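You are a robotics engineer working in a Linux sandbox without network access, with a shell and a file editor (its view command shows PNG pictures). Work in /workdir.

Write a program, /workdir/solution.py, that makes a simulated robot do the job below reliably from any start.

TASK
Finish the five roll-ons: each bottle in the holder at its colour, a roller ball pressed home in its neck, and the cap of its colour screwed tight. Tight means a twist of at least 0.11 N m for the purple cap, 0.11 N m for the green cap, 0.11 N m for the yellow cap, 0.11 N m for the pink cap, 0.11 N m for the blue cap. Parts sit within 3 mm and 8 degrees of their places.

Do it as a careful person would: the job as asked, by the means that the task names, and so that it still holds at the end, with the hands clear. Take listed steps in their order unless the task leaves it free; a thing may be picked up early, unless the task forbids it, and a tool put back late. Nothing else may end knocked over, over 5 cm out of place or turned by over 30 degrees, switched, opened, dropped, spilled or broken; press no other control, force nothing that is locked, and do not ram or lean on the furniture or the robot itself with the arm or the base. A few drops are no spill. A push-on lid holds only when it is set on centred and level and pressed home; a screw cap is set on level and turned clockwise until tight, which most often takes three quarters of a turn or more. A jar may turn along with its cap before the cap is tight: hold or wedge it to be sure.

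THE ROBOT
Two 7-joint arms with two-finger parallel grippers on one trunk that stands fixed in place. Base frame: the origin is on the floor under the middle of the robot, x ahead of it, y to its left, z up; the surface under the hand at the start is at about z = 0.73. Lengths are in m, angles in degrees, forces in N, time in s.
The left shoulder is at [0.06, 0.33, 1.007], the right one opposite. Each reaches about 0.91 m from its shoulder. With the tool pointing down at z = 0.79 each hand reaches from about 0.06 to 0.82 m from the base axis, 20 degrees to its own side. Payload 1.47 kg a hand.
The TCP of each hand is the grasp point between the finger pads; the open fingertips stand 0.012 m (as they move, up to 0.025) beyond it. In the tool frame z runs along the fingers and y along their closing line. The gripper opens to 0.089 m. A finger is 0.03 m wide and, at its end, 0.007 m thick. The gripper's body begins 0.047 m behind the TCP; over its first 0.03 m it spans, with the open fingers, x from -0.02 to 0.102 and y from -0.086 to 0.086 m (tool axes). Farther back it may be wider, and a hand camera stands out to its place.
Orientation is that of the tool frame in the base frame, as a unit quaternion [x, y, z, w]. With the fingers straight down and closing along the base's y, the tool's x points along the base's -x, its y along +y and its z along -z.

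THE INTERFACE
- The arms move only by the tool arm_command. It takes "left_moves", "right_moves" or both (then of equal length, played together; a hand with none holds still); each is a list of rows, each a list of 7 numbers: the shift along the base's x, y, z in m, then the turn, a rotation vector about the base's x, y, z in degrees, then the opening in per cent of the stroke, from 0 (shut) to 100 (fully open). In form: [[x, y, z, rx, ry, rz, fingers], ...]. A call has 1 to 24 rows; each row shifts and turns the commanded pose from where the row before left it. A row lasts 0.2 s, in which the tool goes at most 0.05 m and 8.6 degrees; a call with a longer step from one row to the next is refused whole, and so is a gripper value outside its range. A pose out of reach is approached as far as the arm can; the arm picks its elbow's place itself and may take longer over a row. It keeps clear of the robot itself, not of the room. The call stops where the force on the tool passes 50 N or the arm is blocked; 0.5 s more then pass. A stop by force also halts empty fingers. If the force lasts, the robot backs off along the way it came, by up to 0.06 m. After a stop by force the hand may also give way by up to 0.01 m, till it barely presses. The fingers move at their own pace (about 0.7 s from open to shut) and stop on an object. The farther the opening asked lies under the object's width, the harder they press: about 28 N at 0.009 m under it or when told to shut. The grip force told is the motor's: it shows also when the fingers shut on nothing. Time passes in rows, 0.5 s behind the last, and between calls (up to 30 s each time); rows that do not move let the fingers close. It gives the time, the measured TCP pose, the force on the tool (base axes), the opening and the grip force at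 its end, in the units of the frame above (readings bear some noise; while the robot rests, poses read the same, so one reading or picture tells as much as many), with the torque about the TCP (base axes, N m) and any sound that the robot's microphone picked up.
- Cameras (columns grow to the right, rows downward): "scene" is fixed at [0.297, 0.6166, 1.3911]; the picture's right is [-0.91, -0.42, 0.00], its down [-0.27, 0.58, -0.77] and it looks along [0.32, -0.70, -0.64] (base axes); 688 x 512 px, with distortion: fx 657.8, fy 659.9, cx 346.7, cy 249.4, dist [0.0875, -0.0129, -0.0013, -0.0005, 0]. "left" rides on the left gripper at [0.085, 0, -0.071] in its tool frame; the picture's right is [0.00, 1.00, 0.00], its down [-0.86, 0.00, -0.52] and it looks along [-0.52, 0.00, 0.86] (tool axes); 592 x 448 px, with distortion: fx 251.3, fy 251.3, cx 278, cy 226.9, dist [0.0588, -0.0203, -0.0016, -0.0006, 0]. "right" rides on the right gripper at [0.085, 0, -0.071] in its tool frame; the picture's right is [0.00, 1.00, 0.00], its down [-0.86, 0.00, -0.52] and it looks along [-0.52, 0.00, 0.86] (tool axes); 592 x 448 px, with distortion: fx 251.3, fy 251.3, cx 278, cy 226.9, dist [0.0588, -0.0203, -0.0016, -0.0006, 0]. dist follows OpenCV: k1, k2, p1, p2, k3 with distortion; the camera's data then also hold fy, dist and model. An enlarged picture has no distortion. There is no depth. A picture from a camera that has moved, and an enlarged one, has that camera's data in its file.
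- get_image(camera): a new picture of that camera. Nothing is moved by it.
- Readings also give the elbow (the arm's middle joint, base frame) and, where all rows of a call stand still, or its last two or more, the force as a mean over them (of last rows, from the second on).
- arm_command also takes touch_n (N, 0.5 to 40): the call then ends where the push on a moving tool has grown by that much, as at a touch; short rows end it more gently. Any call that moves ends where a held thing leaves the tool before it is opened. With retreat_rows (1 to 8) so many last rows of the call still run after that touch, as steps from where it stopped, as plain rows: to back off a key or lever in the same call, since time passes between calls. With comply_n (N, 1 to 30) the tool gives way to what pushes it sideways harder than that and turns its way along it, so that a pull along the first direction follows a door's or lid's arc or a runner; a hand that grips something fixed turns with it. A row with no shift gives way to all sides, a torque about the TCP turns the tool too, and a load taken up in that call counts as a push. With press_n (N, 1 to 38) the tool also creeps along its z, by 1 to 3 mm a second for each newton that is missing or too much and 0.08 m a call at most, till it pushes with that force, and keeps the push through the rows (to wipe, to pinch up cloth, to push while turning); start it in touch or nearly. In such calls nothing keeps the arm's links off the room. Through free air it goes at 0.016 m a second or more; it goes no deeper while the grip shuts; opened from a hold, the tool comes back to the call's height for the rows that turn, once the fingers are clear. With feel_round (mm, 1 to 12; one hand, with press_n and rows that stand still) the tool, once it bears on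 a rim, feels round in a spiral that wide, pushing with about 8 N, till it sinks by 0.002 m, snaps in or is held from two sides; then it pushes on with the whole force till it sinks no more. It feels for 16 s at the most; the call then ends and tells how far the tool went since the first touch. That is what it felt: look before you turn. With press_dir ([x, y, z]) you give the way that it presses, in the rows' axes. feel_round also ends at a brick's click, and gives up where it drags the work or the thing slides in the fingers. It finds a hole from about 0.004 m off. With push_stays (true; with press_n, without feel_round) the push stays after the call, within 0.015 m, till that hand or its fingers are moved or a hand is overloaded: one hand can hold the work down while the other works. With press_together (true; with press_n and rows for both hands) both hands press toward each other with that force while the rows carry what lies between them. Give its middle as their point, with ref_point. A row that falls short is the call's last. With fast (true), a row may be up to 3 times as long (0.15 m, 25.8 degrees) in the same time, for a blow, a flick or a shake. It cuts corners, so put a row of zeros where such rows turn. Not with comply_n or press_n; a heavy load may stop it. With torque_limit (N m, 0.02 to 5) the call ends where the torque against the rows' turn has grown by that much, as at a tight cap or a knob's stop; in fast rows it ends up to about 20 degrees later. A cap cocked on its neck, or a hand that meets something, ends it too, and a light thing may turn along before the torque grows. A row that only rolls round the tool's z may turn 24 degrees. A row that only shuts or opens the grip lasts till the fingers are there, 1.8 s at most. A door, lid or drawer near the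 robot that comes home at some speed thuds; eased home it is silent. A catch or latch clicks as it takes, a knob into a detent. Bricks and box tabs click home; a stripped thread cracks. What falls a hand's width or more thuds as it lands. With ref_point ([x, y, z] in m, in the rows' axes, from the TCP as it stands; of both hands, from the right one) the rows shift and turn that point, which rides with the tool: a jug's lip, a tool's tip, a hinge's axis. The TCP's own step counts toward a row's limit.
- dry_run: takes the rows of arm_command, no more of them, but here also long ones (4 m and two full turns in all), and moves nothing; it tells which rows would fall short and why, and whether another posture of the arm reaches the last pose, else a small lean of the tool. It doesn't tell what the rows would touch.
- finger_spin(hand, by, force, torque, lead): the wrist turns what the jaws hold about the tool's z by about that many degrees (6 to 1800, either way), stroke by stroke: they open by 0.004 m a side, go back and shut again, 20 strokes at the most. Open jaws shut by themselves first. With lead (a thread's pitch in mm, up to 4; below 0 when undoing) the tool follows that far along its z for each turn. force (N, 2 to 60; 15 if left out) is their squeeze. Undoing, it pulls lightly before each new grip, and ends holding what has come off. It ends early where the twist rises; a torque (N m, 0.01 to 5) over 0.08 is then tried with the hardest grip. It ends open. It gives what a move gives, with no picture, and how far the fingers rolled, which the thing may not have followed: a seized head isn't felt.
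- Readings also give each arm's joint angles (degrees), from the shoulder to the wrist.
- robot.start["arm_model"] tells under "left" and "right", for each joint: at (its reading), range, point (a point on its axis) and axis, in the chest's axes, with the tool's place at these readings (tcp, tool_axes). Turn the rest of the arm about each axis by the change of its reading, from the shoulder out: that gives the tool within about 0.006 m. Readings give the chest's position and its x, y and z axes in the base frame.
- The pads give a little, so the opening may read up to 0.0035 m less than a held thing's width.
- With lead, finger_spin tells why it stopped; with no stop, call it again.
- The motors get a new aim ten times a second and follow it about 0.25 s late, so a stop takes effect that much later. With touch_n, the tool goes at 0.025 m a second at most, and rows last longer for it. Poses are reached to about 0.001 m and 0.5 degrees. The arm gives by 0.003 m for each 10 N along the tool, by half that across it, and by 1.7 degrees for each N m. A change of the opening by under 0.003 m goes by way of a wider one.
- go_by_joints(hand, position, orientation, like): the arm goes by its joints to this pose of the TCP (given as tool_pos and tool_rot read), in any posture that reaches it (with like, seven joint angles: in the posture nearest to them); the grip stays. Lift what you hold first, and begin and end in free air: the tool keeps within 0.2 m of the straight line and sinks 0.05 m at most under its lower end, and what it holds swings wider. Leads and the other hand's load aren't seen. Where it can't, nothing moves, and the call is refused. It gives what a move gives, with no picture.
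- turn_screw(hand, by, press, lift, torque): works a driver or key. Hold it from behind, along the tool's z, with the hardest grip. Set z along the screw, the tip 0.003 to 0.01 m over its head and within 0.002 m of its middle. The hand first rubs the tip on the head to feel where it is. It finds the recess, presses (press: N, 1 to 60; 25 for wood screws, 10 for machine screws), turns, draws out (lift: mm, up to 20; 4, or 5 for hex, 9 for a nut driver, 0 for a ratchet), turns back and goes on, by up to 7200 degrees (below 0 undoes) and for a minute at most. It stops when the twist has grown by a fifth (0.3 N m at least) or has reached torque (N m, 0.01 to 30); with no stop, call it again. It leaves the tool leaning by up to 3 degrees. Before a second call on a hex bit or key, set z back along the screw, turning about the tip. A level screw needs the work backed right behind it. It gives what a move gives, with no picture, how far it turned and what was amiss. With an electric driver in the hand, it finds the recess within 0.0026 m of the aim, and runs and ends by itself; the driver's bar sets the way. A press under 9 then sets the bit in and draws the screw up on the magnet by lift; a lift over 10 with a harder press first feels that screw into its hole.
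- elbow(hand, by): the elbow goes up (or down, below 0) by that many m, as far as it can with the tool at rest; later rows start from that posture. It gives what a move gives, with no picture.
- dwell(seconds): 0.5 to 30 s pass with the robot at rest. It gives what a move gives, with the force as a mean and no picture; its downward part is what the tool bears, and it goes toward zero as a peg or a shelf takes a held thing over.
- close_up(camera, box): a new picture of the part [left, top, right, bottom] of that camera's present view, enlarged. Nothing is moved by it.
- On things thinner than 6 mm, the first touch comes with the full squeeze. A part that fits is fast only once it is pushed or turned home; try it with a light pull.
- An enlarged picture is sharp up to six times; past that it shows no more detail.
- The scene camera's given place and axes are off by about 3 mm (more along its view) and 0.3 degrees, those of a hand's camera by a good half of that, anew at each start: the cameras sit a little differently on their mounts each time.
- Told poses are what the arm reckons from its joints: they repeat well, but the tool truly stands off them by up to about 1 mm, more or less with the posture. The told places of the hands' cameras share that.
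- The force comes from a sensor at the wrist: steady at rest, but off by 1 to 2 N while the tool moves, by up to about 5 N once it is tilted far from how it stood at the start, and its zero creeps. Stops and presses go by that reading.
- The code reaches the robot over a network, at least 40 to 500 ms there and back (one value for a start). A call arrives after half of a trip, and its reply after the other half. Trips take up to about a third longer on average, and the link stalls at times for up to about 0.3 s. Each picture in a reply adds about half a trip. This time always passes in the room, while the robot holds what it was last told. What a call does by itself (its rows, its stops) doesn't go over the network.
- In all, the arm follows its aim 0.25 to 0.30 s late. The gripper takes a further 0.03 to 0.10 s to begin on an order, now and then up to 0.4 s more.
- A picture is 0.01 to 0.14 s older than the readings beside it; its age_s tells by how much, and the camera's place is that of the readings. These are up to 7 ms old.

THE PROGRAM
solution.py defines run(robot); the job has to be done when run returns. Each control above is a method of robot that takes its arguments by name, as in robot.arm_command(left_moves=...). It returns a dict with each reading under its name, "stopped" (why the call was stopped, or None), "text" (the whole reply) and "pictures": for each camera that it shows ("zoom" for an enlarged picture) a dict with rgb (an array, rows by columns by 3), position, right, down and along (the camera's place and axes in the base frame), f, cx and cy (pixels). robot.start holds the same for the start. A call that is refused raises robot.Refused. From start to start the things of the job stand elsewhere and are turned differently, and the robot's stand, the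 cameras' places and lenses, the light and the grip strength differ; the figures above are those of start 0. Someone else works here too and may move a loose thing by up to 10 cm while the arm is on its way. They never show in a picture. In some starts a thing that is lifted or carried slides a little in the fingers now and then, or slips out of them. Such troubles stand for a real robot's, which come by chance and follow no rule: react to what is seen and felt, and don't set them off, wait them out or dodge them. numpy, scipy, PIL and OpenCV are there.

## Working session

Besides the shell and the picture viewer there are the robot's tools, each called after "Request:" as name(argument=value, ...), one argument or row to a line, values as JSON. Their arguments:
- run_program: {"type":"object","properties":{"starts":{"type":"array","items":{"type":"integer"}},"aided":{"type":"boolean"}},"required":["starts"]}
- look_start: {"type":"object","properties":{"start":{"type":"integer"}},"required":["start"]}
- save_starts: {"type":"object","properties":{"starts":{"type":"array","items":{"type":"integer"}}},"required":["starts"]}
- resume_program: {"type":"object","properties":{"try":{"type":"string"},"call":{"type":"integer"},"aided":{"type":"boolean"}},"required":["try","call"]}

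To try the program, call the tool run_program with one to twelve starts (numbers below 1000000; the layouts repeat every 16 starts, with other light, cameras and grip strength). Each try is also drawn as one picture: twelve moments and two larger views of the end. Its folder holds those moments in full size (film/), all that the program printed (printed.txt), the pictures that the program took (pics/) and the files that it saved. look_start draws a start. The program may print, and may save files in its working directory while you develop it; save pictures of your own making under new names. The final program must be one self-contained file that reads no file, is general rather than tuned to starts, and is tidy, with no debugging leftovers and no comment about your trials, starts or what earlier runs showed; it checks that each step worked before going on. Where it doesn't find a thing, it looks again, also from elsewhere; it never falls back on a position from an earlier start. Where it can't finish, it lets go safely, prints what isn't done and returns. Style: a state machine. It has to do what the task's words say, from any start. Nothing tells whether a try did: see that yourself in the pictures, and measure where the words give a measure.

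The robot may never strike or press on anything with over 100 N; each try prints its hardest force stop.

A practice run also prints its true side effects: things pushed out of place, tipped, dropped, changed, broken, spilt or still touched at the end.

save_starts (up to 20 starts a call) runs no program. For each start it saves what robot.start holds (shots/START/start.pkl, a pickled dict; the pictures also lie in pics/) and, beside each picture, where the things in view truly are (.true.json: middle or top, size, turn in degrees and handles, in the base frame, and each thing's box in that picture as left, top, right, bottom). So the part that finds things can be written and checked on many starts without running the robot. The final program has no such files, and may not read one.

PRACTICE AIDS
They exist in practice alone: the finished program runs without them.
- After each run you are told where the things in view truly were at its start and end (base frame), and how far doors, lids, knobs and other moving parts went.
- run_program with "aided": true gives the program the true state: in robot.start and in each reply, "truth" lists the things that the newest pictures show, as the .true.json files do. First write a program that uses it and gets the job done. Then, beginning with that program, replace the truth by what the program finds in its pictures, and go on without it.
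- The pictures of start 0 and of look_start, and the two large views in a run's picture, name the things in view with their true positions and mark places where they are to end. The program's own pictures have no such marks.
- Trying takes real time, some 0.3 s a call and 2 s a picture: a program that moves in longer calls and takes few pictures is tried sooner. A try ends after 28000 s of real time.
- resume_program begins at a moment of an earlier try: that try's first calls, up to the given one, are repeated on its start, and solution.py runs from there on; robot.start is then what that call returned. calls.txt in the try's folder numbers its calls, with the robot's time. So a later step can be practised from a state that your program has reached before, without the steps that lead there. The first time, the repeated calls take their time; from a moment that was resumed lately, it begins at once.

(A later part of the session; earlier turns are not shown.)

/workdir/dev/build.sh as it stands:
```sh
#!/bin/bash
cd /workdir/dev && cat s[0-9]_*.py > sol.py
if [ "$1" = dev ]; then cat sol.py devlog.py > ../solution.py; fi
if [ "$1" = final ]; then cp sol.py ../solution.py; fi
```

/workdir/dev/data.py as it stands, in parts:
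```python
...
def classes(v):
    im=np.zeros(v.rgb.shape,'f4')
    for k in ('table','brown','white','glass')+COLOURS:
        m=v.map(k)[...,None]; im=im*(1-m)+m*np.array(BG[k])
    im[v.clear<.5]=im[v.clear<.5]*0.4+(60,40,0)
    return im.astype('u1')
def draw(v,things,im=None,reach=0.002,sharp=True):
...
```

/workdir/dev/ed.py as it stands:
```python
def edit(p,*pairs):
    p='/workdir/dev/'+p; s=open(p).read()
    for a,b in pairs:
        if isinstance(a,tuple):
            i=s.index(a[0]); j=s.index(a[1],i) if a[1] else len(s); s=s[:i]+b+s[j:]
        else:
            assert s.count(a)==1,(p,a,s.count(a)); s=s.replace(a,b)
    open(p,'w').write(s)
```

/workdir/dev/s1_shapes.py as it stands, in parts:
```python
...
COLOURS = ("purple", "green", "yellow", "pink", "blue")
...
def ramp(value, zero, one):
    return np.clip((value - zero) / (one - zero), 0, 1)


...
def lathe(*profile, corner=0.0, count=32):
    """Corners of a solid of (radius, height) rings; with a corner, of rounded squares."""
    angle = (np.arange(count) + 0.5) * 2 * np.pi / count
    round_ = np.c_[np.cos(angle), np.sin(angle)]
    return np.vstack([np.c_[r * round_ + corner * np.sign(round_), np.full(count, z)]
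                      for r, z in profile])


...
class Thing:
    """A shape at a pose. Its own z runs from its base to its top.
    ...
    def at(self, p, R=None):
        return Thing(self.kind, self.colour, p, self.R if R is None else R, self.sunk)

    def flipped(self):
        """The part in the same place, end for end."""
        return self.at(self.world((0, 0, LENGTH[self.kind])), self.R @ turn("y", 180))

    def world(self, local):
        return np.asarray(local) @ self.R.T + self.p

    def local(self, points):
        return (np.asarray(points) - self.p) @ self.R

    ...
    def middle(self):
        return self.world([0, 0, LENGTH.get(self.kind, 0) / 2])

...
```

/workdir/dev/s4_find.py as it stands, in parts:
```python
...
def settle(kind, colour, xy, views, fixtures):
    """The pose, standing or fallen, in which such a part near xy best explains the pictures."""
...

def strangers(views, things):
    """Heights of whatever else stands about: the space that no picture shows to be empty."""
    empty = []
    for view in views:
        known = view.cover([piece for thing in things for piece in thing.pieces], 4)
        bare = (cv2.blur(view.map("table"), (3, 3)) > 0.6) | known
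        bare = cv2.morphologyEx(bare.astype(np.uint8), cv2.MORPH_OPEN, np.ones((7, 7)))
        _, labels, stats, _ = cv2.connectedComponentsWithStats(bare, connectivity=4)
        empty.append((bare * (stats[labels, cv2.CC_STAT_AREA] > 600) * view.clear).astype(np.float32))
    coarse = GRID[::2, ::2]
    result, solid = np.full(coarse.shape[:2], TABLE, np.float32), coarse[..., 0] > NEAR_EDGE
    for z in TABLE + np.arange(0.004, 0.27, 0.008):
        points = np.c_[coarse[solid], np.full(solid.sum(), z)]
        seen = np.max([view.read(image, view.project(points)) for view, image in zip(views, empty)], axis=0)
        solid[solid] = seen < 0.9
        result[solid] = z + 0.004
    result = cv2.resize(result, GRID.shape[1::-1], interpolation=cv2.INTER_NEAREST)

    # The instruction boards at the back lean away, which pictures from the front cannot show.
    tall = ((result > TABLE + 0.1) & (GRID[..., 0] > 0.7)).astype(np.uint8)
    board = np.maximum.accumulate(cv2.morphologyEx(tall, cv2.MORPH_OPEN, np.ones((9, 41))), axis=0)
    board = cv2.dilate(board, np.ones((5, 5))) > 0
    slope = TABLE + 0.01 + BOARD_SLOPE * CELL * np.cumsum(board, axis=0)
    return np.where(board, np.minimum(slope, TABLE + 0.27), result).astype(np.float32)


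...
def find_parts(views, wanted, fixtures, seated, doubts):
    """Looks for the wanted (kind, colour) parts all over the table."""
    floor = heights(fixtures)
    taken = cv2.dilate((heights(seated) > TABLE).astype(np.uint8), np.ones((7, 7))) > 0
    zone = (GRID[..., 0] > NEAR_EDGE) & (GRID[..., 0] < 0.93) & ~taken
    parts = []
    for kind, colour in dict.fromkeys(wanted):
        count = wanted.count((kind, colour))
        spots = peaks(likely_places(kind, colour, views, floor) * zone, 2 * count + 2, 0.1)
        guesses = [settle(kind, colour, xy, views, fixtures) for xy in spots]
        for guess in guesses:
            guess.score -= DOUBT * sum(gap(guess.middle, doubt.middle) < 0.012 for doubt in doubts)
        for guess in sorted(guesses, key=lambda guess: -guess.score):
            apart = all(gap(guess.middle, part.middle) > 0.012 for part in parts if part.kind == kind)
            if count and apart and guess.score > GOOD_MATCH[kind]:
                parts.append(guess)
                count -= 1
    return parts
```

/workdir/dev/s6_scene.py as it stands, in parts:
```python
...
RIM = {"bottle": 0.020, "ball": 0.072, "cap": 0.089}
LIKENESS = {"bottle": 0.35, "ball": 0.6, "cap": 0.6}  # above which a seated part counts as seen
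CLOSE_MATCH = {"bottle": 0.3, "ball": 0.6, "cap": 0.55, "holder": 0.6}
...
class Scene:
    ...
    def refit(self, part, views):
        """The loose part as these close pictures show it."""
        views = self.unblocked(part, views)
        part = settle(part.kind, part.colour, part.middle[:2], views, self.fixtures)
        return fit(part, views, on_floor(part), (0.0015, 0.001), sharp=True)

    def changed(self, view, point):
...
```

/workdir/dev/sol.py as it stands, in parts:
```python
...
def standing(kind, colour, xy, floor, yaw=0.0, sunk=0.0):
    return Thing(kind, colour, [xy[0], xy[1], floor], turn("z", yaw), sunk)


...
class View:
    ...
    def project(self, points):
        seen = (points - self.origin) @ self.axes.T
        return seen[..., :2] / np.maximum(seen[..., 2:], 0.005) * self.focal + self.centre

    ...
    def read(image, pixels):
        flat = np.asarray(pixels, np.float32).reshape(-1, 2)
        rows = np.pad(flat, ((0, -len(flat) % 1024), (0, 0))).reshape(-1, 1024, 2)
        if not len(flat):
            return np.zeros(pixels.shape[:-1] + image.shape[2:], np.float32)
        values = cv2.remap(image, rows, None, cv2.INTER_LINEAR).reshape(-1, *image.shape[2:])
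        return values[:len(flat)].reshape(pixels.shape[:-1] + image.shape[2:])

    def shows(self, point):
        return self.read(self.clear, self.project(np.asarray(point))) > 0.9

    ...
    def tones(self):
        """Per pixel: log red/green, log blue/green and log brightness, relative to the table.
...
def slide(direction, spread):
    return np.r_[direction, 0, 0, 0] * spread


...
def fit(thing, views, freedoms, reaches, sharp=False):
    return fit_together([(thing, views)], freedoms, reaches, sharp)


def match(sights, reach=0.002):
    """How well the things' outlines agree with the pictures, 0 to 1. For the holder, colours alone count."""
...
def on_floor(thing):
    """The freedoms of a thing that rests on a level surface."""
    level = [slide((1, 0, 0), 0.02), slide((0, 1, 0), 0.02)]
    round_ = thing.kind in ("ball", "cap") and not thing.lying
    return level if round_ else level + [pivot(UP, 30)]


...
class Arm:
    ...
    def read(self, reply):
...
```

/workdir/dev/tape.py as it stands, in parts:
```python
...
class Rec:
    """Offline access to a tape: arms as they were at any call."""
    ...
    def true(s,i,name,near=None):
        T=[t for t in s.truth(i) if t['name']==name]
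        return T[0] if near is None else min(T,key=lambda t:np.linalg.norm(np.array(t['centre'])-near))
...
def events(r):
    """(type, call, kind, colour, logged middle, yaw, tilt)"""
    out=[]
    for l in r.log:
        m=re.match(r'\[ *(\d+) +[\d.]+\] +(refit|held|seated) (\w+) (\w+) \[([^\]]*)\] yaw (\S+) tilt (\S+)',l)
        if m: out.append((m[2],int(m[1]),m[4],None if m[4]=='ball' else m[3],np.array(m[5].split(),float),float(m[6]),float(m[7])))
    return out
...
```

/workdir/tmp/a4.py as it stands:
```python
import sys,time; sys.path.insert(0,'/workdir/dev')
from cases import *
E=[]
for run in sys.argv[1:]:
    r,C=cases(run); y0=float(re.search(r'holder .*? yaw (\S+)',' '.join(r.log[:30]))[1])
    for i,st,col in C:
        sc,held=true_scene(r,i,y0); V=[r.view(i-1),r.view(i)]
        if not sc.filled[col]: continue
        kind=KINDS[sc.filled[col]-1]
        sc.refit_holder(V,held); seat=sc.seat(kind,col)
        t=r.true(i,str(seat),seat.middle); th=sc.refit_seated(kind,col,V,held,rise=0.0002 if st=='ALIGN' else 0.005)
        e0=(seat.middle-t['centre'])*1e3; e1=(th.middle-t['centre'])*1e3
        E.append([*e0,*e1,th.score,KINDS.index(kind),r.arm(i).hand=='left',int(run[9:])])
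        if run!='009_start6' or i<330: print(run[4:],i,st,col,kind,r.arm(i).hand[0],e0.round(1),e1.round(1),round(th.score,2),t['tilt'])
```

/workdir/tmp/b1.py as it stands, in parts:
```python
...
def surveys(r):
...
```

```bash
cd /workdir/dev && python3 - <<'E'
from ed import edit
edit('s1_shapes.py',('''        return Thing(self.kind, self.colour, p, self.R if R is None else R, self.sunk)
''','''        thing = copy.copy(self)
        thing.p, thing.R = np.array(p, float), self.R if R is None else R
        return thing
'''))
edit('s4_find.py',('''def strangers(views, things):''','''def right_way_round(cap, views):
    """The cap, end for end if the pictures say so: its open end is dark inside a lighter rim."""
    evidence = 0.0
    for view in (view for view in views if view.shows(cap.middle)):
        seen = fit(cap, [view], [slide(axis, 0.002) for axis in view.axes[:2]], (0.003, 0.002))
        for sign, end in ((1, seen), (-1, seen.flipped())):
            rings = end.world(lathe((0.0112, 0), (0.008, 0)))
            rim, inside = view.read(view.tones[2], view.project(rings)).reshape(2, -1)
            eye = end.local(view.origin)
            facing = ramp(-eye[2] / np.linalg.norm(eye), 0.4, 0.7) * view.shows(rings).all()
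            evidence += sign * facing * (min(np.median(rim - inside), 0.6) - 0.3)
    return cap.flipped() if evidence < -0.03 else cap


def strangers(views, things):'''),
('''                parts.append(guess)
''','''                parts.append(right_way_round(guess, views) if kind == "cap" else guess)
'''))
edit('s6_scene.py',('''        part = settle(part.kind, part.colour, part.middle[:2], views, self.fixtures)
        return fit(part, views, on_floor(part), (0.0015, 0.001), sharp=True)
''','''        found = settle(part.kind, part.colour, part.middle[:2], views, self.fixtures)
        if part.kind == "cap":
            found = right_way_round(found.flipped() if found.axis @ part.axis < 0 else found, views)
        return fit(found, views, on_floor(found), (0.0015, 0.001), sharp=True)
'''),('"ball": 0.6, "cap": 0.6}  # above','"ball": 0.3, "cap": 0.6}  # above'))
E
./build.sh; cd ..; cat > tmp/f4.py <<'E'
import sys,time; sys.path.insert(0,'/workdir/dev'); sys.path.insert(0,'/workdir/tmp')
from f1 import *
for run in sys.argv[1:]:
    r=Rec(run)
    for I in surveys(r)[1:]:
        V=[r.view(i) for i in I]; P=find_parts(V,[('cap',c) for c in COLOURS],[],[],[])
        print(run,I[0],[(p.colour,round(p.yaw) if p.lying else 'up' if p.upright else 'INV') for p in P])
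E
python3 tmp/f4.py 015_start3 015_start7 015_start12 015_start13; python3 tmp/a4.py 011_start3 014_start12 | grep ball
```

```text
015_start3 90 [('purple', -134), ('green', 'INV'), ('yellow', -146), ('pink', 15), ('blue', -105)]
015_start3 150 [('purple', 'up'), ('green', 'INV'), ('yellow', -146), ('pink', 104), ('blue', -105)]
015_start7 89 [('purple', 155), ('green', 'up'), ('yellow', 'INV'), ('pink', 147), ('blue', -14)]
015_start7 145 [('purple', -90), ('green', 'up'), ('yellow', 'INV'), ('pink', -32), ('blue', -60)]
015_start12 91 [('purple', 'INV'), ('green', -147), ('yellow', 'INV'), ('pink', -6), ('blue', -132)]
015_start12 162 [('purple', 'INV'), ('green', -105), ('yellow', 'INV'), ('pink', 60), ('blue', -119)]
015_start13 87 [('purple', 'up'), ('green', 'INV'), ('yellow', 'up'), ('pink', 30), ('blue', 'INV')]
015_start13 124 [('purple', 'up'), ('green', 'INV'), ('yellow', 'up'), ('pink', -93), ('blue', 'INV')]
start3 176 CHECK pink ball l [ 0.3  0.1 -0.4] [ 0.8 -0.2  0.7] 0.72 1
start3 226 CHECK purple ball r [ 0.2 -0.2  0.4] [ 0.4 -0.   0.3] 0.77 1
start3 272 CHECK yellow ball r [-0.3  0.1  0.6] [0.1 0.2 1.3] 0.78 1
start3 293 CHECK blue ball r [-0.2  0.4 -0.1] [0.4 0.6 1.1] 0.8 1
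start3 422 CHECK green ball l [-0.2  0.7 -0.2] [ 0.1  0.3 -0.3] 0.64 1
start3 435 ALIGN yellow ball r [-0.2  0.3  0.4] [-0.5  0.2  0.5] 0.77 1
start3 464 ALIGN purple ball r [ 0.3 -0.4  0.5] [ 0.3 -0.   0.7] 0.85 0
start3 496 ALIGN blue ball r [-0.1  0.6  0. ] [-0.   0.7  0.2] 0.84 0
start3 525 ALIGN green ball r [-0.1  0.8  0.4] [-0.2  0.6  0.7] 0.83 1
start3 557 ALIGN pink ball r [-0.6  0.1 -0. ] [-0.6  0.1 -0. ] 0.0 0
start12 178 CHECK green ball l [ 0.1  1.1 -0.7] [0.6 0.5 0.1] 0.58 1
start12 227 CHECK yellow ball r [ 1.1 -1.4 -0.5] [ 1.2 -0.7 -0.4] 0.55 1
start12 250 CHECK blue ball l [-0.1  0.6  0.1] [0.1 0.  0.2] 0.67 1
start12 271 CHECK pink ball l [-0.2  1.  -0. ] [0.2 0.5 0.2] 0.7 0
start12 294 CHECK purple ball l [-0.3  0.1 -0.7] [ 0.2 -0.1 -0.1] 0.74 1
start12 306 ALIGN yellow ball l [1.1 0.1 0.2] [1.  0.  0.4] 0.64 1
start12 339 ALIGN pink ball r [ 0.6 -0.2  0.2] [ 0.8 -0.2  0.2] 0.71 0
start12 368 ALIGN purple ball r [ 0.9 -0.7 -0.1] [ 1.1 -0.4  0.1] 0.87 1
start12 397 ALIGN blue ball r [ 0.5 -0.5 -0.1] [ 0.6 -0.6 -0.1] 0.6 0
start12 427 ALIGN green ball r [ 1.2 -0.2 -0.2] [ 1.4 -0.3 -0.2] 0.67 0
```

```bash
cd /workdir && dev/build.sh dev
```

```text
(no output)
```

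Request:
run_program(
  starts=[16,17,23,24,26,27,30,31],
  aided=true,
)

```text
start 16: the program ran to its end; ended at 1201 s after 607 calls; force stops 0; side effects: none; picture: runs/016_start16/film.png
truly, at the start (base frame, m): bottle holder middle [0.626, 0.008, 0.746], turned -84.0 degrees; purple bottle middle [0.512, 0.257, 0.766], turned 12.0 degrees; green bottle middle [0.76, 0.149, 0.766], turned -21.0 degrees; yellow bottle middle [0.611, 0.298, 0.766], turned 4.0 degrees; pink bottle middle [0.381, 0.098, 0.766], turned 137.0 degrees; blue bottle middle [0.721, 0.22, 0.766], turned 87.0 degrees; roller ball middle [0.733, 0.147, 0.738], turned 152.0 degrees; purple cap middle [0.625, -0.272, 0.747], turned 103.0 degrees; roller ball middle [0.791, 0.031, 0.743], turned -69.0 degrees; green cap middle [0.576, -0.205, 0.747], turned 19.0 degrees; roller ball middle [0.796, -0.026, 0.743], turned -120.0 degrees; yellow cap middle [0.537, -0.022, 0.747], turned 162.0 degrees; roller ball middle [0.736, -0.067, 0.75], turned 93.0 degrees; pink cap middle [0.648, -0.217, 0.747], turned 123.0 degrees; roller ball middle [0.738, -0.108, 0.75], turned 93.0 degrees; blue cap middle [0.461, -0.255, 0.747], turned 59.0 degrees
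truly, at the end (base frame, m): bottle holder middle [0.626, 0.008, 0.746], turned -84.0 degrees; purple bottle middle [0.613, 0.122, 0.778], turned 96.0 degrees; green bottle middle [0.62, 0.065, 0.778], turned -86.0 degrees; yellow bottle middle [0.626, 0.008, 0.778], turned -84.0 degrees; pink bottle middle [0.632, -0.051, 0.778], turned 96.0 degrees; blue bottle middle [0.638, -0.108, 0.778], turned 7.0 degrees; purple cap middle [0.613, 0.122, 0.818], turned 149.0 degrees; green cap middle [0.62, 0.065, 0.818], turned 63.0 degrees; yellow cap middle [0.626, 0.008, 0.818], turned 177.0 degrees; pink cap middle [0.632, -0.051, 0.818], turned 169.0 degrees; blue cap middle [0.638, -0.108, 0.818], turned 61.0 degrees; blue peg middle [0.39, -0.678, 0.754], turned 90.0 degrees; thumb nut middle [0.55, 0.475, 0.737], turned 90.0 degrees; thumb nut middle [0.55, 0.417, 0.737], turned 90.0 degrees; peg strip middle [0.48, -0.678, 0.74], turned -90.0 degrees; thumb nut middle [0.606, 0.475, 0.737], turned 90.0 degrees
grasp: the left arm was stopped on its way: stopped in row 9 (left hand): the held thing left the tool; the commanded pose is now the measured one
grasp: the fingers did not shut on the pink cap
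5 of 5 roll-ons are finished.

start 17: the program ran to its end; ended at 1373 s after 563 calls; force stops 0; side effects: none; picture: runs/016_start17/film.png
truly, at the start (base frame, m): bottle holder middle [0.549, 0.063, 0.746], turned -92.0 degrees; purple bottle middle [0.486, 0.373, 0.766], turned 128.0 degrees; green bottle middle [0.682, 0.226, 0.766], turned 60.0 degrees; yellow bottle middle [0.797, 0.3, 0.766], turned 50.0 degrees; pink bottle middle [0.474, 0.287, 0.766], turned 15.0 degrees; blue bottle middle [0.618, 0.271, 0.766], turned 171.0 degrees; roller ball middle [0.73, 0.178, 0.738], turned 127.0 degrees; purple cap middle [0.677, -0.219, 0.747], turned -91.0 degrees; roller ball middle [0.737, 0.117, 0.743], turned -132.0 degrees; green cap middle [0.664, -0.108, 0.747], turned 15.0 degrees; roller ball middle [0.72, 0.004, 0.743], turned 61.0 degrees; yellow cap middle [0.55, -0.164, 0.747], turned -150.0 degrees; roller ball middle [0.623, -0.016, 0.743], turned -28.0 degrees; pink cap middle [0.602, -0.136, 0.747], turned -9.0 degrees; roller ball middle [0.735, -0.048, 0.743], turned 85.0 degrees; blue cap middle [0.377, -0.188, 0.747], turned -108.0 degrees
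truly, at the end (base frame, m): bottle holder middle [0.549, 0.063, 0.746], turned -92.0 degrees; purple bottle middle [0.552, 0.179, 0.778], turned -2.0 degrees; green bottle middle [0.55, 0.121, 0.778], turned 89.0 degrees; yellow bottle middle [0.548, 0.063, 0.778], turned 87.0 degrees; pink bottle middle [0.547, 0.005, 0.778], turned -92.0 degrees; blue bottle middle [0.546, -0.053, 0.778], turned 178.0 degrees; purple cap middle [0.552, 0.179, 0.818], turned -62.0 degrees; green cap middle [0.55, 0.121, 0.818], turned 60.0 degrees; yellow cap middle [0.548, 0.063, 0.818], turned -152.0 degrees; pink cap middle [0.547, 0.005, 0.818], turned 6.0 degrees; blue cap middle [0.546, -0.053, 0.818], turned -93.0 degrees; blue peg middle [0.34, -0.628, 0.754], turned 90.0 degrees; thumb nut middle [0.5, 0.467, 0.737], turned 90.0 degrees; peg strip middle [0.43, -0.628, 0.74], turned -90.0 degrees; thumb nut middle [0.556, 0.467, 0.737], turned 90.0 degrees; mallet stick middle [0.645, 0.535, 0.809], turned 90.0 degrees
seat: the yellow bottle does not go in
approach: the right arm does not get to its place
5 of 5 roll-ons are finished.

start 23: the program ran to its end; ended at 1067 s after 518 calls; force stops 0; side effects: none; picture: runs/016_start23/film.png
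truly, at the start (base frame, m): bottle holder middle [0.528, 0.018, 0.746], turned -85.0 degrees; purple bottle middle [0.646, 0.356, 0.766], turned -117.0 degrees; green bottle middle [0.658, 0.253, 0.766], turned -81.0 degrees; yellow bottle middle [0.783, 0.27, 0.766], turned -56.0 degrees; pink bottle middle [0.502, 0.225, 0.766], turned -151.0 degrees; blue bottle middle [0.595, 0.236, 0.766], turned 23.0 degrees; roller ball middle [0.722, 0.118, 0.743], turned -151.0 degrees; purple cap middle [0.579, -0.205, 0.747], turned 10.0 degrees; roller ball middle [0.657, 0.004, 0.75], turned 88.0 degrees; green cap middle [0.636, -0.216, 0.747], turned 57.0 degrees; roller ball middle [0.736, 0.036, 0.743], turned -15.0 degrees; yellow cap middle [0.526, -0.234, 0.747], turned -5.0 degrees; roller ball middle [0.735, -0.059, 0.743], turned -13.0 degrees; pink cap middle [0.65, -0.285, 0.747], turned -90.0 degrees; roller ball middle [0.728, -0.171, 0.743], turned 138.0 degrees; blue cap middle [0.452, -0.226, 0.747], turned -161.0 degrees
truly, at the end (base frame, m): bottle holder middle [0.528, 0.018, 0.746], turned -85.0 degrees; purple bottle middle [0.519, 0.134, 0.778], turned -178.0 degrees; green bottle middle [0.524, 0.076, 0.778], turned -86.0 degrees; yellow bottle middle [0.528, 0.018, 0.778], turned -174.0 degrees; pink bottle middle [0.533, -0.039, 0.778], turned 94.0 degrees; blue bottle middle [0.537, -0.097, 0.778], turned -86.0 degrees; roller ball middle [0.537, -0.097, 0.818], turned 179.0 degrees; roller ball middle [0.524, 0.076, 0.818], turned 89.0 degrees; roller ball middle [0.528, 0.018, 0.818], turned -16.0 degrees; pink cap middle [0.533, -0.039, 0.818], turned -75.0 degrees; blue cap middle [0.537, -0.097, 0.818], turned -146.0 degrees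; thumb nut middle [0.5, 0.475, 0.737], turned 90.0 degrees; thumb nut middle [0.5, 0.417, 0.737], turned 90.0 degrees; blue peg middle [0.34, -0.678, 0.754], turned 90.0 degrees; thumb nut middle [0.556, 0.475, 0.737], turned 90.0 degrees; thumb nut middle [0.556, 0.417, 0.737], turned 90.0 degrees
seat: the yellow bottle does not go in
grasp: the left arm was stopped on its way: stopped in row 7 (left hand): the held thing left the tool; the commanded pose is now the measured one
5 of 5 roll-ons are finished.

start 24: the program ran to its end; ended at 931 s after 431 calls; force stops 0; side effects: none; picture: runs/016_start24/film.png
truly, at the start (base frame, m): bottle holder middle [0.579, 0.025, 0.746], turned -91.0 degrees; purple bottle middle [0.561, 0.361, 0.766], turned -30.0 degrees; green bottle middle [0.705, 0.231, 0.766], turned 84.0 degrees; yellow bottle middle [0.772, 0.283, 0.766], turned -3.0 degrees; pink bottle middle [0.561, 0.219, 0.766], turned 75.0 degrees; blue bottle middle [0.719, 0.177, 0.766], turned -83.0 degrees; roller ball middle [0.654, 0.231, 0.743], turned 109.0 degrees; purple cap middle [0.741, -0.279, 0.747], turned 93.0 degrees; roller ball middle [0.653, -0.092, 0.743], turned 29.0 degrees; green cap middle [0.649, -0.253, 0.747], turned 96.0 degrees; roller ball middle [0.682, 0.045, 0.743], turned -152.0 degrees; yellow cap middle [0.502, -0.199, 0.747], turned 25.0 degrees; roller ball middle [0.779, -0.047, 0.743], turned -38.0 degrees; pink cap middle [0.735, -0.19, 0.747], turned -32.0 degrees; roller ball middle [0.758, -0.111, 0.743], turned 31.0 degrees; blue cap middle [0.592, -0.269, 0.747], turned 137.0 degrees
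truly, at the end (base frame, m): bottle holder middle [0.579, 0.025, 0.746], turned -91.0 degrees; purple bottle middle [0.58, 0.141, 0.778], turned 0.0 degrees; green bottle middle [0.58, 0.084, 0.778], turned -1.0 degrees; yellow bottle middle [0.579, 0.025, 0.778], turned -89.0 degrees; pink bottle middle [0.578, -0.032, 0.778], turned 89.0 degrees; blue bottle middle [0.577, -0.09, 0.778], turned -90.0 degrees; purple cap middle [0.58, 0.141, 0.818], turned -178.0 degrees; green cap middle [0.58, 0.084, 0.818], turned 142.0 degrees; yellow cap middle [0.579, 0.025, 0.818], turned 42.0 degrees; pink cap middle [0.578, -0.032, 0.818], turned -17.0 degrees; blue cap middle [0.577, -0.09, 0.818], turned 168.0 degrees; blue peg middle [0.39, -0.678, 0.754], turned 90.0 degrees; thumb nut middle [0.55, 0.475, 0.737], turned 90.0 degrees; thumb nut middle [0.55, 0.417, 0.737], turned 90.0 degrees; peg strip middle [0.48, -0.678, 0.74], turned -90.0 degrees; thumb nut middle [0.606, 0.475, 0.737], turned 90.0 degrees
5 of 5 roll-ons are finished.

start 26: the program ran to its end; ended at 1027 s after 464 calls; force stops 0; side effects: none; picture: runs/016_start26/film.png
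truly, at the start (base frame, m): bottle holder middle [0.459, -0.019, 0.746], turned -4.0 degrees; purple bottle middle [0.648, 0.199, 0.766], turned -119.0 degrees; green bottle middle [0.691, 0.148, 0.766], turned 96.0 degrees; yellow bottle middle [0.818, 0.206, 0.766], turned 39.0 degrees; pink bottle middle [0.452, 0.118, 0.766], turned 65.0 degrees; blue bottle middle [0.521, 0.17, 0.766], turned 45.0 degrees; roller ball middle [0.669, 0.109, 0.738], turned 173.0 degrees; purple cap middle [0.553, -0.197, 0.747], turned 93.0 degrees; roller ball middle [0.741, 0.057, 0.743], turned -77.0 degrees; green cap middle [0.482, -0.139, 0.747], turned -100.0 degrees; roller ball middle [0.677, -0.063, 0.75], turned 91.0 degrees; yellow cap middle [0.392, -0.254, 0.747], turned 150.0 degrees; roller ball middle [0.538, -0.117, 0.743], turned -108.0 degrees; pink cap middle [0.668, -0.267, 0.747], turned 105.0 degrees; roller ball middle [0.568, -0.304, 0.743], turned 164.0 degrees; blue cap middle [0.538, -0.244, 0.747], turned -176.0 degrees
truly, at the end (base frame, m): bottle holder middle [0.46, -0.019, 0.746], turned -4.0 degrees; yellow bottle middle [0.46, -0.019, 0.778], turned 85.0 degrees; pink bottle middle [0.517, -0.024, 0.778], turned -5.0 degrees; blue bottle middle [0.575, -0.028, 0.778], turned -6.0 degrees; roller ball middle [0.517, -0.024, 0.818], turned 102.0 degrees; yellow cap middle [0.46, -0.019, 0.818], turned 180.0 degrees; pink cap middle [0.517, -0.024, 0.818], turned 135.0 degrees; blue cap middle [0.575, -0.028, 0.819], turned -160.0 degrees; thumb nut middle [0.5, 0.425, 0.737], turned 90.0 degrees; thumb nut middle [0.556, 0.425, 0.737], turned 90.0 degrees; blue peg middle [0.34, -0.728, 0.754], turned 90.0 degrees; mallet stick middle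 [0.645, 0.435, 0.809], turned 90.0 degrees; peg strip middle [0.43, -0.728, 0.74], turned -90.0 degrees; sound box middle [0.545, 0.662, 0.758], turned -90.0 degrees; mallet head middle [0.625, 0.36, 0.741], turned 90.0 degrees; mallet stick middle [0.695, 0.435, 0.809], turned 90.0 degrees
5 of 5 roll-ons are finished.

start 27: the program ran to its end; ended at 993 s after 467 calls; force stops 0; side effects: none; picture: runs/016_start27/film.png
truly, at the start (base frame, m): bottle holder middle [0.445, 0.124, 0.746], turned 89.0 degrees; purple bottle middle [0.56, 0.341, 0.766], turned 165.0 degrees; green bottle middle [0.686, 0.347, 0.766], turned 97.0 degrees; yellow bottle middle [0.592, 0.491, 0.766], turned 40.0 degrees; pink bottle middle [0.37, 0.373, 0.766], turned -120.0 degrees; blue bottle middle [0.501, 0.43, 0.766], turned -63.0 degrees; roller ball middle [0.664, 0.297, 0.743], turned -34.0 degrees; purple cap middle [0.52, -0.096, 0.747], turned 51.0 degrees; roller ball middle [0.567, 0.195, 0.75], turned 100.0 degrees; green cap middle [0.68, 0.004, 0.747], turned 93.0 degrees; roller ball middle [0.574, 0.154, 0.75], turned 100.0 degrees; yellow cap middle [0.602, -0.022, 0.747], turned -173.0 degrees; roller ball middle [0.582, 0.113, 0.75], turned 100.0 degrees; pink cap middle [0.616, -0.071, 0.747], turned -34.0 degrees; roller ball middle [0.593, 0.006, 0.738], turned -129.0 degrees; blue cap middle [0.375, -0.097, 0.747], turned 108.0 degrees
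truly, at the end (base frame, m): bottle holder middle [0.445, 0.124, 0.746], turned 89.0 degrees; purple bottle middle [0.443, 0.008, 0.778], turned 90.0 degrees; green bottle middle [0.444, 0.066, 0.778], turned 90.0 degrees; yellow bottle middle [0.445, 0.124, 0.778], turned -92.0 degrees; pink bottle middle [0.446, 0.182, 0.778], turned 179.0 degrees; blue bottle middle [0.448, 0.24, 0.778], turned -92.0 degrees; purple cap middle [0.443, 0.008, 0.818], turned 67.0 degrees; green cap middle [0.444, 0.066, 0.818], turned 110.0 degrees; yellow cap middle [0.445, 0.124, 0.819], turned 160.0 degrees; pink cap middle [0.446, 0.182, 0.818], turned -5.0 degrees; blue cap middle [0.448, 0.24, 0.819], turned 170.0 degrees; blue peg middle [0.34, -0.528, 0.754], turned 90.0 degrees; peg strip middle [0.43, -0.528, 0.74], turned -90.0 degrees; thumb nut middle [0.5, 0.567, 0.737], turned 90.0 degrees; thumb nut middle [0.556, 0.567, 0.737], turned 90.0 degrees; thumb nut middle [0.556, 0.625, 0.737], turned 90.0 degrees
5 of 5 roll-ons are finished.

start 30: the program ran to its end; ended at 1015 s after 435 calls; force stops 0; side effects: none; picture: runs/016_start30/film.png
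truly, at the start (base frame, m): bottle holder middle [0.543, 0.029, 0.746], turned 108.0 degrees; purple bottle middle [0.565, 0.349, 0.766], turned 53.0 degrees; green bottle middle [0.606, 0.291, 0.766], turned 18.0 degrees; yellow bottle middle [0.695, 0.27, 0.766], turned 92.0 degrees; pink bottle middle [0.472, 0.305, 0.766], turned 133.0 degrees; blue bottle middle [0.493, 0.223, 0.766], turned -161.0 degrees; roller ball middle [0.67, 0.124, 0.75], turned 90.0 degrees; purple cap middle [0.724, -0.275, 0.747], turned -38.0 degrees; roller ball middle [0.67, 0.082, 0.75], turned 90.0 degrees; green cap middle [0.656, -0.183, 0.747], turned 109.0 degrees; roller ball middle [0.749, 0.079, 0.743], turned -142.0 degrees; yellow cap middle [0.424, -0.177, 0.747], turned 123.0 degrees; roller ball middle [0.71, 0.043, 0.743], turned -163.0 degrees; pink cap middle [0.736, -0.129, 0.747], turned -58.0 degrees; roller ball middle [0.741, -0.024, 0.743], turned 144.0 degrees; blue cap middle [0.578, -0.241, 0.747], turned 150.0 degrees
truly, at the end (base frame, m): bottle holder middle [0.543, 0.029, 0.746], turned 108.0 degrees; purple bottle middle [0.578, -0.081, 0.778], turned 18.0 degrees; green bottle middle [0.561, -0.027, 0.778], turned -72.0 degrees; yellow bottle middle [0.543, 0.029, 0.778], turned 17.0 degrees; pink bottle middle [0.526, 0.085, 0.778], turned 106.0 degrees; blue bottle middle [0.508, 0.14, 0.778], turned -163.0 degrees; roller ball middle [0.526, 0.085, 0.818], turned 74.0 degrees; purple cap middle [0.578, -0.081, 0.818], turned -8.0 degrees; green cap middle [0.561, -0.027, 0.818], turned 140.0 degrees; roller ball middle [0.561, -0.027, 0.818], turned -141.0 degrees; yellow cap middle [0.543, 0.029, 0.818], turned 153.0 degrees; roller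 ball middle [0.508, 0.14, 0.818], turned 165.0 degrees; pink cap middle [0.526, 0.085, 0.818], turned -60.0 degrees; roller ball middle [0.578, -0.081, 0.818], turned 129.0 degrees; blue cap middle [0.508, 0.14, 0.819], turned -178.0 degrees; blue peg middle [0.34, -0.628, 0.754], turned 90.0 degrees
5 of 5 roll-ons are finished.

start 31: the program ran to its end; ended at 934 s after 437 calls; force stops 0; side effects: none; picture: runs/016_start31/film.png
truly, at the start (base frame, m): bottle holder middle [0.61, -0.034, 0.746], turned -88.0 degrees; purple bottle middle [0.732, 0.198, 0.766], turned 27.0 degrees; green bottle middle [0.782, 0.285, 0.766], turned -12.0 degrees; yellow bottle middle [0.616, 0.253, 0.766], turned 148.0 degrees; pink bottle middle [0.437, 0.139, 0.766], turned 142.0 degrees; blue bottle middle [0.62, 0.167, 0.766], turned -128.0 degrees; roller ball middle [0.745, 0.142, 0.743], turned -59.0 degrees; purple cap middle [0.669, -0.312, 0.747], turned -97.0 degrees; roller ball middle [0.762, 0.086, 0.743], turned -76.0 degrees; green cap middle [0.705, -0.206, 0.747], turned -89.0 degrees; roller ball middle [0.787, 0.037, 0.743], turned -96.0 degrees; yellow cap middle [0.49, -0.146, 0.747], turned 111.0 degrees; roller ball middle [0.706, -0.067, 0.75], turned 91.0 degrees; pink cap middle [0.78, -0.157, 0.747], turned -90.0 degrees; roller ball middle [0.707, -0.109, 0.75], turned 91.0 degrees; blue cap middle [0.484, -0.316, 0.747], turned -70.0 degrees
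truly, at the end (base frame, m): bottle holder middle [0.61, -0.034, 0.746], turned -88.0 degrees; purple bottle middle [0.607, 0.082, 0.778], turned 2.0 degrees; green bottle middle [0.608, 0.024, 0.778], turned -89.0 degrees; yellow bottle middle [0.61, -0.034, 0.778], turned 90.0 degrees; pink bottle middle [0.612, -0.092, 0.778], turned 91.0 degrees; blue bottle middle [0.613, -0.15, 0.778], turned -177.0 degrees; roller ball middle [0.607, 0.082, 0.818], turned -73.0 degrees; purple cap middle [0.607, 0.082, 0.818], turned -53.0 degrees; roller ball middle [0.613, -0.15, 0.818], turned -103.0 degrees; green cap middle [0.608, 0.024, 0.818], turned -74.0 degrees; roller ball middle [0.612, -0.092, 0.818], turned -110.0 degrees; yellow cap middle [0.61, -0.034, 0.819], turned 112.0 degrees; roller ball middle [0.608, 0.024, 0.818], turned 106.0 degrees; pink cap middle [0.612, -0.092, 0.818], turned -61.0 degrees; roller ball middle [0.61, -0.034, 0.818], turned 59.0 degrees; blue cap middle [0.613, -0.15, 0.818], turned -53.0 degrees
5 of 5 roll-ons are finished.
```

```bash
cd /workdir; for s in 16 17 23; do echo == $s; grep -n -B7 -A3 '!!' runs/016_start$s/dev.txt | cut -c1-230; done
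```

```text
== 16
48-[  61   93.5]     seated pink bottle [ 0.6311 -0.051   0.7754] yaw -84 tilt 0.0 score 0.78 | err [ 0.1 -1.  -2.6] true yaw 96 tilt 0 off [-0.5 -0.  -1.4]
49-[  61   93.5] PLAN purple bottle left cost 0.1 grip [0.5119 0.2587 0.7918] 14/0 open 0.045 -> purple [0.6143 0.1222 0.8026] 6/0
50-[  61   93.5] APPROACH purple right
51-[  66  103.0]     refit purple bottle [0.5113 0.2579 0.766 ] yaw 12 tilt 0.0 score 0.77 | err [-0.7  0.9  0. ] true yaw 12 tilt 0
52-[  66  103.0] GRASP purple left
53-[  68  108.8]     arm_command 5  [] [0.5104, 0.2583, 0.7909] [-0.2, -0.1, 0.1] 0.0451
54-[  70  112.7]     arm_command  stopped in row 9 (left hand): the held thing left the tool; the commanded pose is now the  [] [0.5109, 0.2581, 0.9137] [0.1, 0.1, -0.2] 0.0
55:[  70  112.7]   !! Trouble the left arm was stopped on its way: stopped in row 9 (left hand): the held thing left the tool; the commanded pose is now the measured one
56-[  70  112.7] RECOVER purple left
57-[  70  112.7]     let go [-103.4  135.9  111.1] w 0.0
58-[  71  114.1] SURVEY purple left
--
335-[ 421  719.8] PLAN pink cap right cost 0.0 grip [ 0.6466 -0.2171  0.7691] 15/0 open 0.041 -> pink [ 0.6339 -0.0516  0.841 ] 45/0
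336-[ 421  719.8] APPROACH pink right
337-[ 422  723.0]      elbow [172.3, -40.1, -140.8, 84.4, -26.9, 65.1, -3.7]
338-[ 424  726.0]      elbow [169.2, -32.0, -152.9, 92.3, -16.2, 59.6, 6.0]
339-[ 427  727.1]     refit pink cap [ 0.648  -0.2187  0.7475] yaw 0 tilt 0.0 score 0.98 | err [ 0.  -1.7  0.5] true yaw 123 tilt 0
340-[ 427  727.1] GRASP pink right
341-[ 429  733.8]     arm_command 5  [] [0.6485, -0.2178, 0.7684] [-0.6, -0.2, -0.4] 0.0413
342:[ 431  736.6]   !! Trouble the fingers did not shut on the pink cap
343-[ 431  736.6] RECOVER pink right
344-[ 432  738.8] SURVEY pink right
345-[ 433  740.0]      elbow [169.1, -32.2, -153.0, 91.9, -16.3, 59.7, 5.8]
== 17
108-[ 146  277.8]     held yellow bottle [0.5486 0.0632 0.8183] yaw -2 tilt 0.2 score 0.52 | err [ 0.6  4.2 -7.7] true yaw -1 tilt 1 in hand [-1.9  0.1 34.4] w 0.03
109-[ 146  277.8]      holder [0.5486 0.0633 0.7305] yaw -91.5 score 0.97 | err [-0.4  0.3  0.5] true yaw -92 tilt 0
110-[ 146  277.8] SEAT yellow left
111-[ 148  282.5]     arm_command 5  [] [0.5484, 0.0715, 0.8377] [0.3, 0.7, -1.0] 0.03
112-[ 149  285.9]     arm_command 6 stopped in row 12 (left hand): the force on the tool changed by as much as was asked; the  [] [0.5491, 0.0707, 0.8237] [0.2, 0.7, 0.1] 0.03
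113-[ 151  288.6]     arm_command 5  [] [0.5496, 0.0738, 0.8376] [-0.2, 0.3, -1.3] 0.03
114-[ 152  294.3]     arm_command 6 stopped in row 24 (left hand): the force on the tool changed by as much as was asked; the  [] [0.5485, 0.0742, 0.8037] [0.2, 0.6, 0.5] 0.03
115:[ 152  294.3]   !! Trouble the yellow bottle does not go in
116-[ 152  294.3] RECOVER yellow left
117-[ 154  299.7] SET_DOWN yellow left
118-[ 157  301.2]     held yellow bottle [ 0.3596 -0.0359  0.8917] yaw 15 tilt 0.3 score 0.59 | err [-0.4  3.1 -3.3] true yaw 15 tilt 0 in hand [-0.6  0.1 30. ] w 0.03
--
235-[ 303  598.6] SET_DOWN green left
236-[ 306  600.1]     held roller ball [0.3608 0.1741 0.8609] yaw 165 tilt 97.0 score 0.86 | err [ 0.8  0.1 -2.1] true yaw 103 tilt 97 in hand [14.5  0.  19.1] w 0.0149
237-[ 308  608.4]     arm_command 5  [] [0.3462, 0.1772, 0.766] [0.0, 0.6, -0.5] 0.0149
238-[ 309  612.8]     arm_command 3 stopped in row 17 (left hand): the force on the tool changed by as much as was asked; the  [] [0.3462, 0.1768, 0.7557] [-0.2, 0.4, 0.0] 0.0149
239-[ 309  612.8]     let go [-0.4 -0.8 -1.4] w 0.0149
240-[ 311  617.1] PLAN roller ball right cost 16.3 grip [0.3429 0.1778 0.7571] 345/59 open 0.03 -> None [ 0.3747 -0.0213  0.7586] 45/-38
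241-[ 311  617.1] APPROACH green left
242:[ 315  628.2]   !! OutOfReach the right arm does not get to its place
243-[ 315  628.2] RECOVER green right
244-[ 315  628.2] SURVEY green right
245-[ 317  633.5]      elbow [26.6, -28.4, -14.1, 140.1, -10.8, 58.0, 18.7]
== 23
108-[ 146  222.8]     held yellow bottle [0.5288 0.0181 0.8129] yaw -86 tilt 0.3 score 0.46 | err [-0.2  3.1 -9.1] true yaw -175 tilt 0 in hand [-3.   0.2 35.5] w 0.03
109-[ 146  222.8]      holder [0.5281 0.0178 0.7303] yaw -85.6 score 0.94 | err [ 0.1 -0.2  0.3] true yaw -85 tilt 0
110-[ 146  222.8] SEAT yellow left
111-[ 148  225.5]     arm_command 5  [] [0.5278, 0.0247, 0.8375] [-0.1, 0.1, -0.7] 0.03
112-[ 149  228.7]     arm_command 6 stopped in row 13 (left hand): the force on the tool changed by as much as was asked; the  [] [0.5285, 0.0258, 0.8225] [-0.2, 0.8, -0.1] 0.03
113-[ 151  230.8]     arm_command 5  [] [0.5271, 0.0272, 0.8381] [-0.5, -0.3, -0.7] 0.03
114-[ 152  236.2]     arm_command 6 stopped in row 23 (left hand): the force on the tool changed by as much as was asked; the  [] [0.5282, 0.0277, 0.8037] [-0.2, 0.2, 0.6] 0.03
115:[ 152  236.2]   !! Trouble the yellow bottle does not go in
116-[ 152  236.2] RECOVER yellow left
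117-[ 154  241.8] SET_DOWN yellow left
118-[ 157  242.8]     held yellow bottle [0.6375 0.282  0.8932] yaw -0 tilt 0.8 score 0.62 | err [-2.5 -0.  -4.8] true yaw -90 tilt 1 in hand [-1.6  0.1 30.7] w 0.03
--
138-[ 185  292.7]     count 0 [0.0, 0.18, 0.19]
139-[ 185  292.7] PLAN yellow bottle left cost 0.2 grip [0.6417 0.2817 0.7918] -2/0 open 0.045 -> yellow [0.5279 0.0189 0.8041] -86/0
140-[ 185  292.7] APPROACH yellow right
141-[ 190  302.3]     refit yellow bottle [0.6409 0.282  0.766 ] yaw -0 tilt 0.0 score 0.72 | err [-0.1 -0.   0. ] true yaw -90 tilt 0
142-[ 190  302.3] GRASP yellow left
143-[ 192  308.1]     arm_command 5  [] [0.6412, 0.2817, 0.79] [-0.1, 0.1, 0.4] 0.0448
144-[ 194  311.3]     arm_command  stopped in row 7 (left hand): the held thing left the tool; the commanded pose is now the  [] [0.6423, 0.282, 0.8891] [-0.3, 0.2, 2.6] 0.0
145:[ 194  311.3]   !! Trouble the left arm was stopped on its way: stopped in row 7 (left hand): the held thing left the tool; the commanded pose is now the measured one
146-[ 194  311.3] RECOVER yellow left
147-[ 194  311.3]     let go [114.4 263.1  85. ] w 0.0
148-[ 195  312.7] SURVEY yellow left
```

```bash
cd /workdir && for s in 17 23; do sed -n 98,110p runs/016_start$s/dev.txt | cut -c1-200; done; sed -n 345,375p runs/016_start16/dev.txt | grep -E "pink cap|go_by|elbow" | cut -c1-200; grep -E "go_by" runs/016_*/dev.txt; grep -h "held .* bottle" runs/016_*/dev.txt | awk '{print}' | python3 -c "
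import sys,re,numpy as np
for l in sys.stdin:
    m=re.search(r'held (\w+) bottle.*score (\S+) \| err \[([^\]]*)\]',l)
    e=np.array(m[3].split(),float)
    if abs(e).max()>1.8: print(l.strip()[:190])
"
```

```text
[ 130  249.7]     seated purple bottle [0.5522 0.1791 0.7788] yaw -91 tilt 0.0 score 0.65 | err [1.2 0.1 0.8] true yaw -2 tilt 0 off [0.2 0.  0.3]
[ 130  249.7] PLAN yellow bottle left cost 2.0 grip [0.793  0.3052 0.7917] 323/16 open 0.045 -> yellow [0.5492 0.07   0.8041] -91/16
[ 130  249.7] APPROACH yellow left
[ 134  255.9]     refit yellow bottle [0.7944 0.303  0.766 ] yaw 50 tilt 0.0 score 0.63 | err [-2.6  3.   0. ] true yaw 50 tilt 0
[ 134  255.9] GRASP yellow left
[ 136  263.5]     arm_command 5  [] [0.7879, 0.307, 0.7916] [0.3, -0.1, -0.2] 0.0451
[ 138  267.8] CARRY yellow left
[ 139  271.1] ALIGN yellow left
[ 142  272.5]     held yellow bottle [0.5489 0.0628 0.8809] yaw -2 tilt 0.2 score 0.52 | err [ 0.9  3.8 -7.1] true yaw -1 tilt 1 in hand [-1.8  0.  34.4] w 0.03
[ 142  272.5]      holder [0.5487 0.0631 0.7303] yaw -91.5 score 0.95 | err [-0.3  0.1  0.3] true yaw -92 tilt 0
[ 146  277.8]     held yellow bottle [0.5486 0.0632 0.8183] yaw -2 tilt 0.2 score 0.52 | err [ 0.6  4.2 -7.7] true yaw -1 tilt 1 in hand [-1.9  0.1 34.4] w 0.03
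[ 146  277.8]      holder [0.5486 0.0633 0.7305] yaw -91.5 score 0.97 | err [-0.4  0.3  0.5] true yaw -92 tilt 0
[ 146  277.8] SEAT yellow left
[ 130  199.0]     seated purple bottle [0.5192 0.1337 0.7777] yaw -86 tilt 0.0 score 0.51 | err [ 0.2 -0.3 -0.3] true yaw -175 tilt 0 off [-0.   0.1 -0.2]
[ 130  199.0] PLAN yellow bottle left cost 1.3 grip [0.7775 0.2649 0.7917] 34/16 open 0.045 -> yellow [0.5272 0.0248 0.8036] -86/16
[ 130  199.0] APPROACH yellow left
[ 134  204.1]     refit yellow bottle [0.7805 0.2679 0.766 ] yaw 34 tilt 0.0 score 0.56 | err [-2.5 -2.1  0. ] true yaw -56 tilt 0
[ 134  204.1] GRASP yellow left
[ 136  210.1]     arm_command 5  [] [0.7749, 0.2636, 0.7914] [0.2, 0.1, 0.4] 0.0452
[ 138  213.7] CARRY yellow left
[ 139  217.7] ALIGN yellow left
[ 142  218.8]     held yellow bottle [0.5274 0.0171 0.8838] yaw -86 tilt 0.5 score 0.49 | err [-0.6  3.1 -4.2] true yaw -175 tilt 0 in hand [-1.6  0.  30.5] w 0.03
[ 142  218.8]      holder [0.5282 0.0179 0.73  ] yaw -85.6 score 0.94 | err [ 0.2 -0.1 -0. ] true yaw -85 tilt 0
[ 146  222.8]     held yellow bottle [0.5288 0.0181 0.8129] yaw -86 tilt 0.3 score 0.46 | err [-0.2  3.1 -9.1] true yaw -175 tilt 0 in hand [-3.   0.2 35.5] w 0.03
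[ 146  222.8]      holder [0.5281 0.0178 0.7303] yaw -85.6 score 0.94 | err [ 0.1 -0.2  0.3] true yaw -85 tilt 0
[ 146  222.8] SEAT yellow left
[ 433  740.0]      elbow [169.1, -32.2, -153.0, 91.9, -16.3, 59.7, 5.8]
[ 435  743.9]      elbow [174.5, 28.2, -166.4, 140.1, 6.3, 57.5, 4.1]
[ 438  746.3]      elbow [174.4, 28.2, -166.3, 140.1, 6.4, 57.5, 4.1]
[ 440  749.6]      elbow [147.5, -10.1, -138.7, 109.7, -14.2, 41.4, 16.2]
[ 442  750.7]      elbow [147.5, -10.1, -138.7, 109.7, -14.2, 41.4, 16.2]
[ 444  754.1]      elbow [170.3, -30.6, -129.2, 87.6, -42.0, 58.5, 51.3]
[ 446  755.3]      elbow [173.8, -28.5, -134.7, 88.0, -38.2, 56.7, 49.5]
[ 448  758.8]      elbow [158.1, 13.2, -121.4, 120.8, 6.2, 58.6, 33.9]
[ 450  759.8]      elbow [158.1, 13.2, -121.4, 120.7, 6.2, 58.7, 33.9]
[ 452  764.4]      elbow [130.6, 45.1, -162.8, 147.0, 12.7, 76.8, -40.1]
[ 453  768.8]      go_by_joints [-9.5, -43.6, -13.2, 146.9, -9.1, 76.3, -17.2]
[ 455  772.5]      elbow [-16.6, -30.0, 23.3, 140.0, 12.4, 58.4, -0.8]
[ 463  781.3]      pink cap [ 0.697  -0.2686  0.7475] yaw 0 tilt 0.0 score 0.85 | err [-0.  -1.6  0.5] true yaw 124 tilt 0
[ 465  789.6]      elbow [15.3, 30.8, 26.0, 93.5, -15.2, 59.2, 0.9]
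runs/016_start16/dev.txt:[ 453  768.8]      go_by_joints [-9.5, -43.6, -13.2, 146.9, -9.1, 76.3, -17.2]
runs/016_start31/dev.txt:[   4   12.5]      go_by_joints [-9.8, -43.6, -13.0, 146.9, -9.0, 76.3, -17.3]
[  52   80.8]     held pink bottle [ 0.6316 -0.0508  0.8171] yaw 6 tilt 0.2 score 0.86 | err [ 0.6 -0.8 -1.9] true yaw 96 tilt 1 in hand [-0.1 -0.  27.8] w 0.0301
[ 142  272.5]     held yellow bottle [0.5489 0.0628 0.8809] yaw -2 tilt 0.2 score 0.52 | err [ 0.9  3.8 -7.1] true yaw -1 tilt 1 in hand [-1.8  0.  34.4] w 0.03
[ 146  277.8]     held yellow bottle [0.5486 0.0632 0.8183] yaw -2 tilt 0.2 score 0.52 | err [ 0.6  4.2 -7.7] true yaw -1 tilt 1 in hand [-1.9  0.1 34.4] w 0.03
[ 157  301.2]     held yellow bottle [ 0.3596 -0.0359  0.8917] yaw 15 tilt 0.3 score 0.59 | err [-0.4  3.1 -3.3] true yaw 15 tilt 0 in hand [-0.6  0.1 30. ] w 0.03
[ 142  218.8]     held yellow bottle [0.5274 0.0171 0.8838] yaw -86 tilt 0.5 score 0.49 | err [-0.6  3.1 -4.2] true yaw -175 tilt 0 in hand [-1.6  0.  30.5] w 0.03
[ 146  222.8]     held yellow bottle [0.5288 0.0181 0.8129] yaw -86 tilt 0.3 score 0.46 | err [-0.2  3.1 -9.1] true yaw -175 tilt 0 in hand [-3.   0.2 35.5] w 0.03
[ 157  242.8]     held yellow bottle [0.6375 0.282  0.8932] yaw -0 tilt 0.8 score 0.62 | err [-2.5 -0.  -4.8] true yaw -90 tilt 1 in hand [-1.6  0.1 30.7] w 0.03
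```

```bash
cd /workdir && cat > tmp/g1.py <<'E'
import sys,time; sys.path.insert(0,'/workdir/dev'); sys.path.insert(0,'/workdir/tmp')
from cases import *
ims=[]
for run,i in (('016_start17',146),('016_start23',146),('016_start23',157)):
    r=Rec(run); e=[e for e in events(r) if e[1]==i and e[0]=='held'][0]; t=r.true(i,'yellow bottle')
    V=[r.view(i-1),r.view(i)]
    f=standing('bottle','yellow',e[4],e[4][2]-.036,e[5]); tr=standing('bottle','yellow',t['centre'],t['centre'][2]-.036,t['yaw'])
    ims.append(np.vstack([draw(V[1],[f]),draw(V[1],[tr],classes(V[1]))]))
    print(match([(f,V)]),match([(tr,V)]))
cv2.imwrite('tmp/a.png',np.hstack(ims))
E
python3 tmp/g1.py
```

```text
0.52260983 0.18590693
0.47212368 0.37065405
0.658586 0.6890646
```

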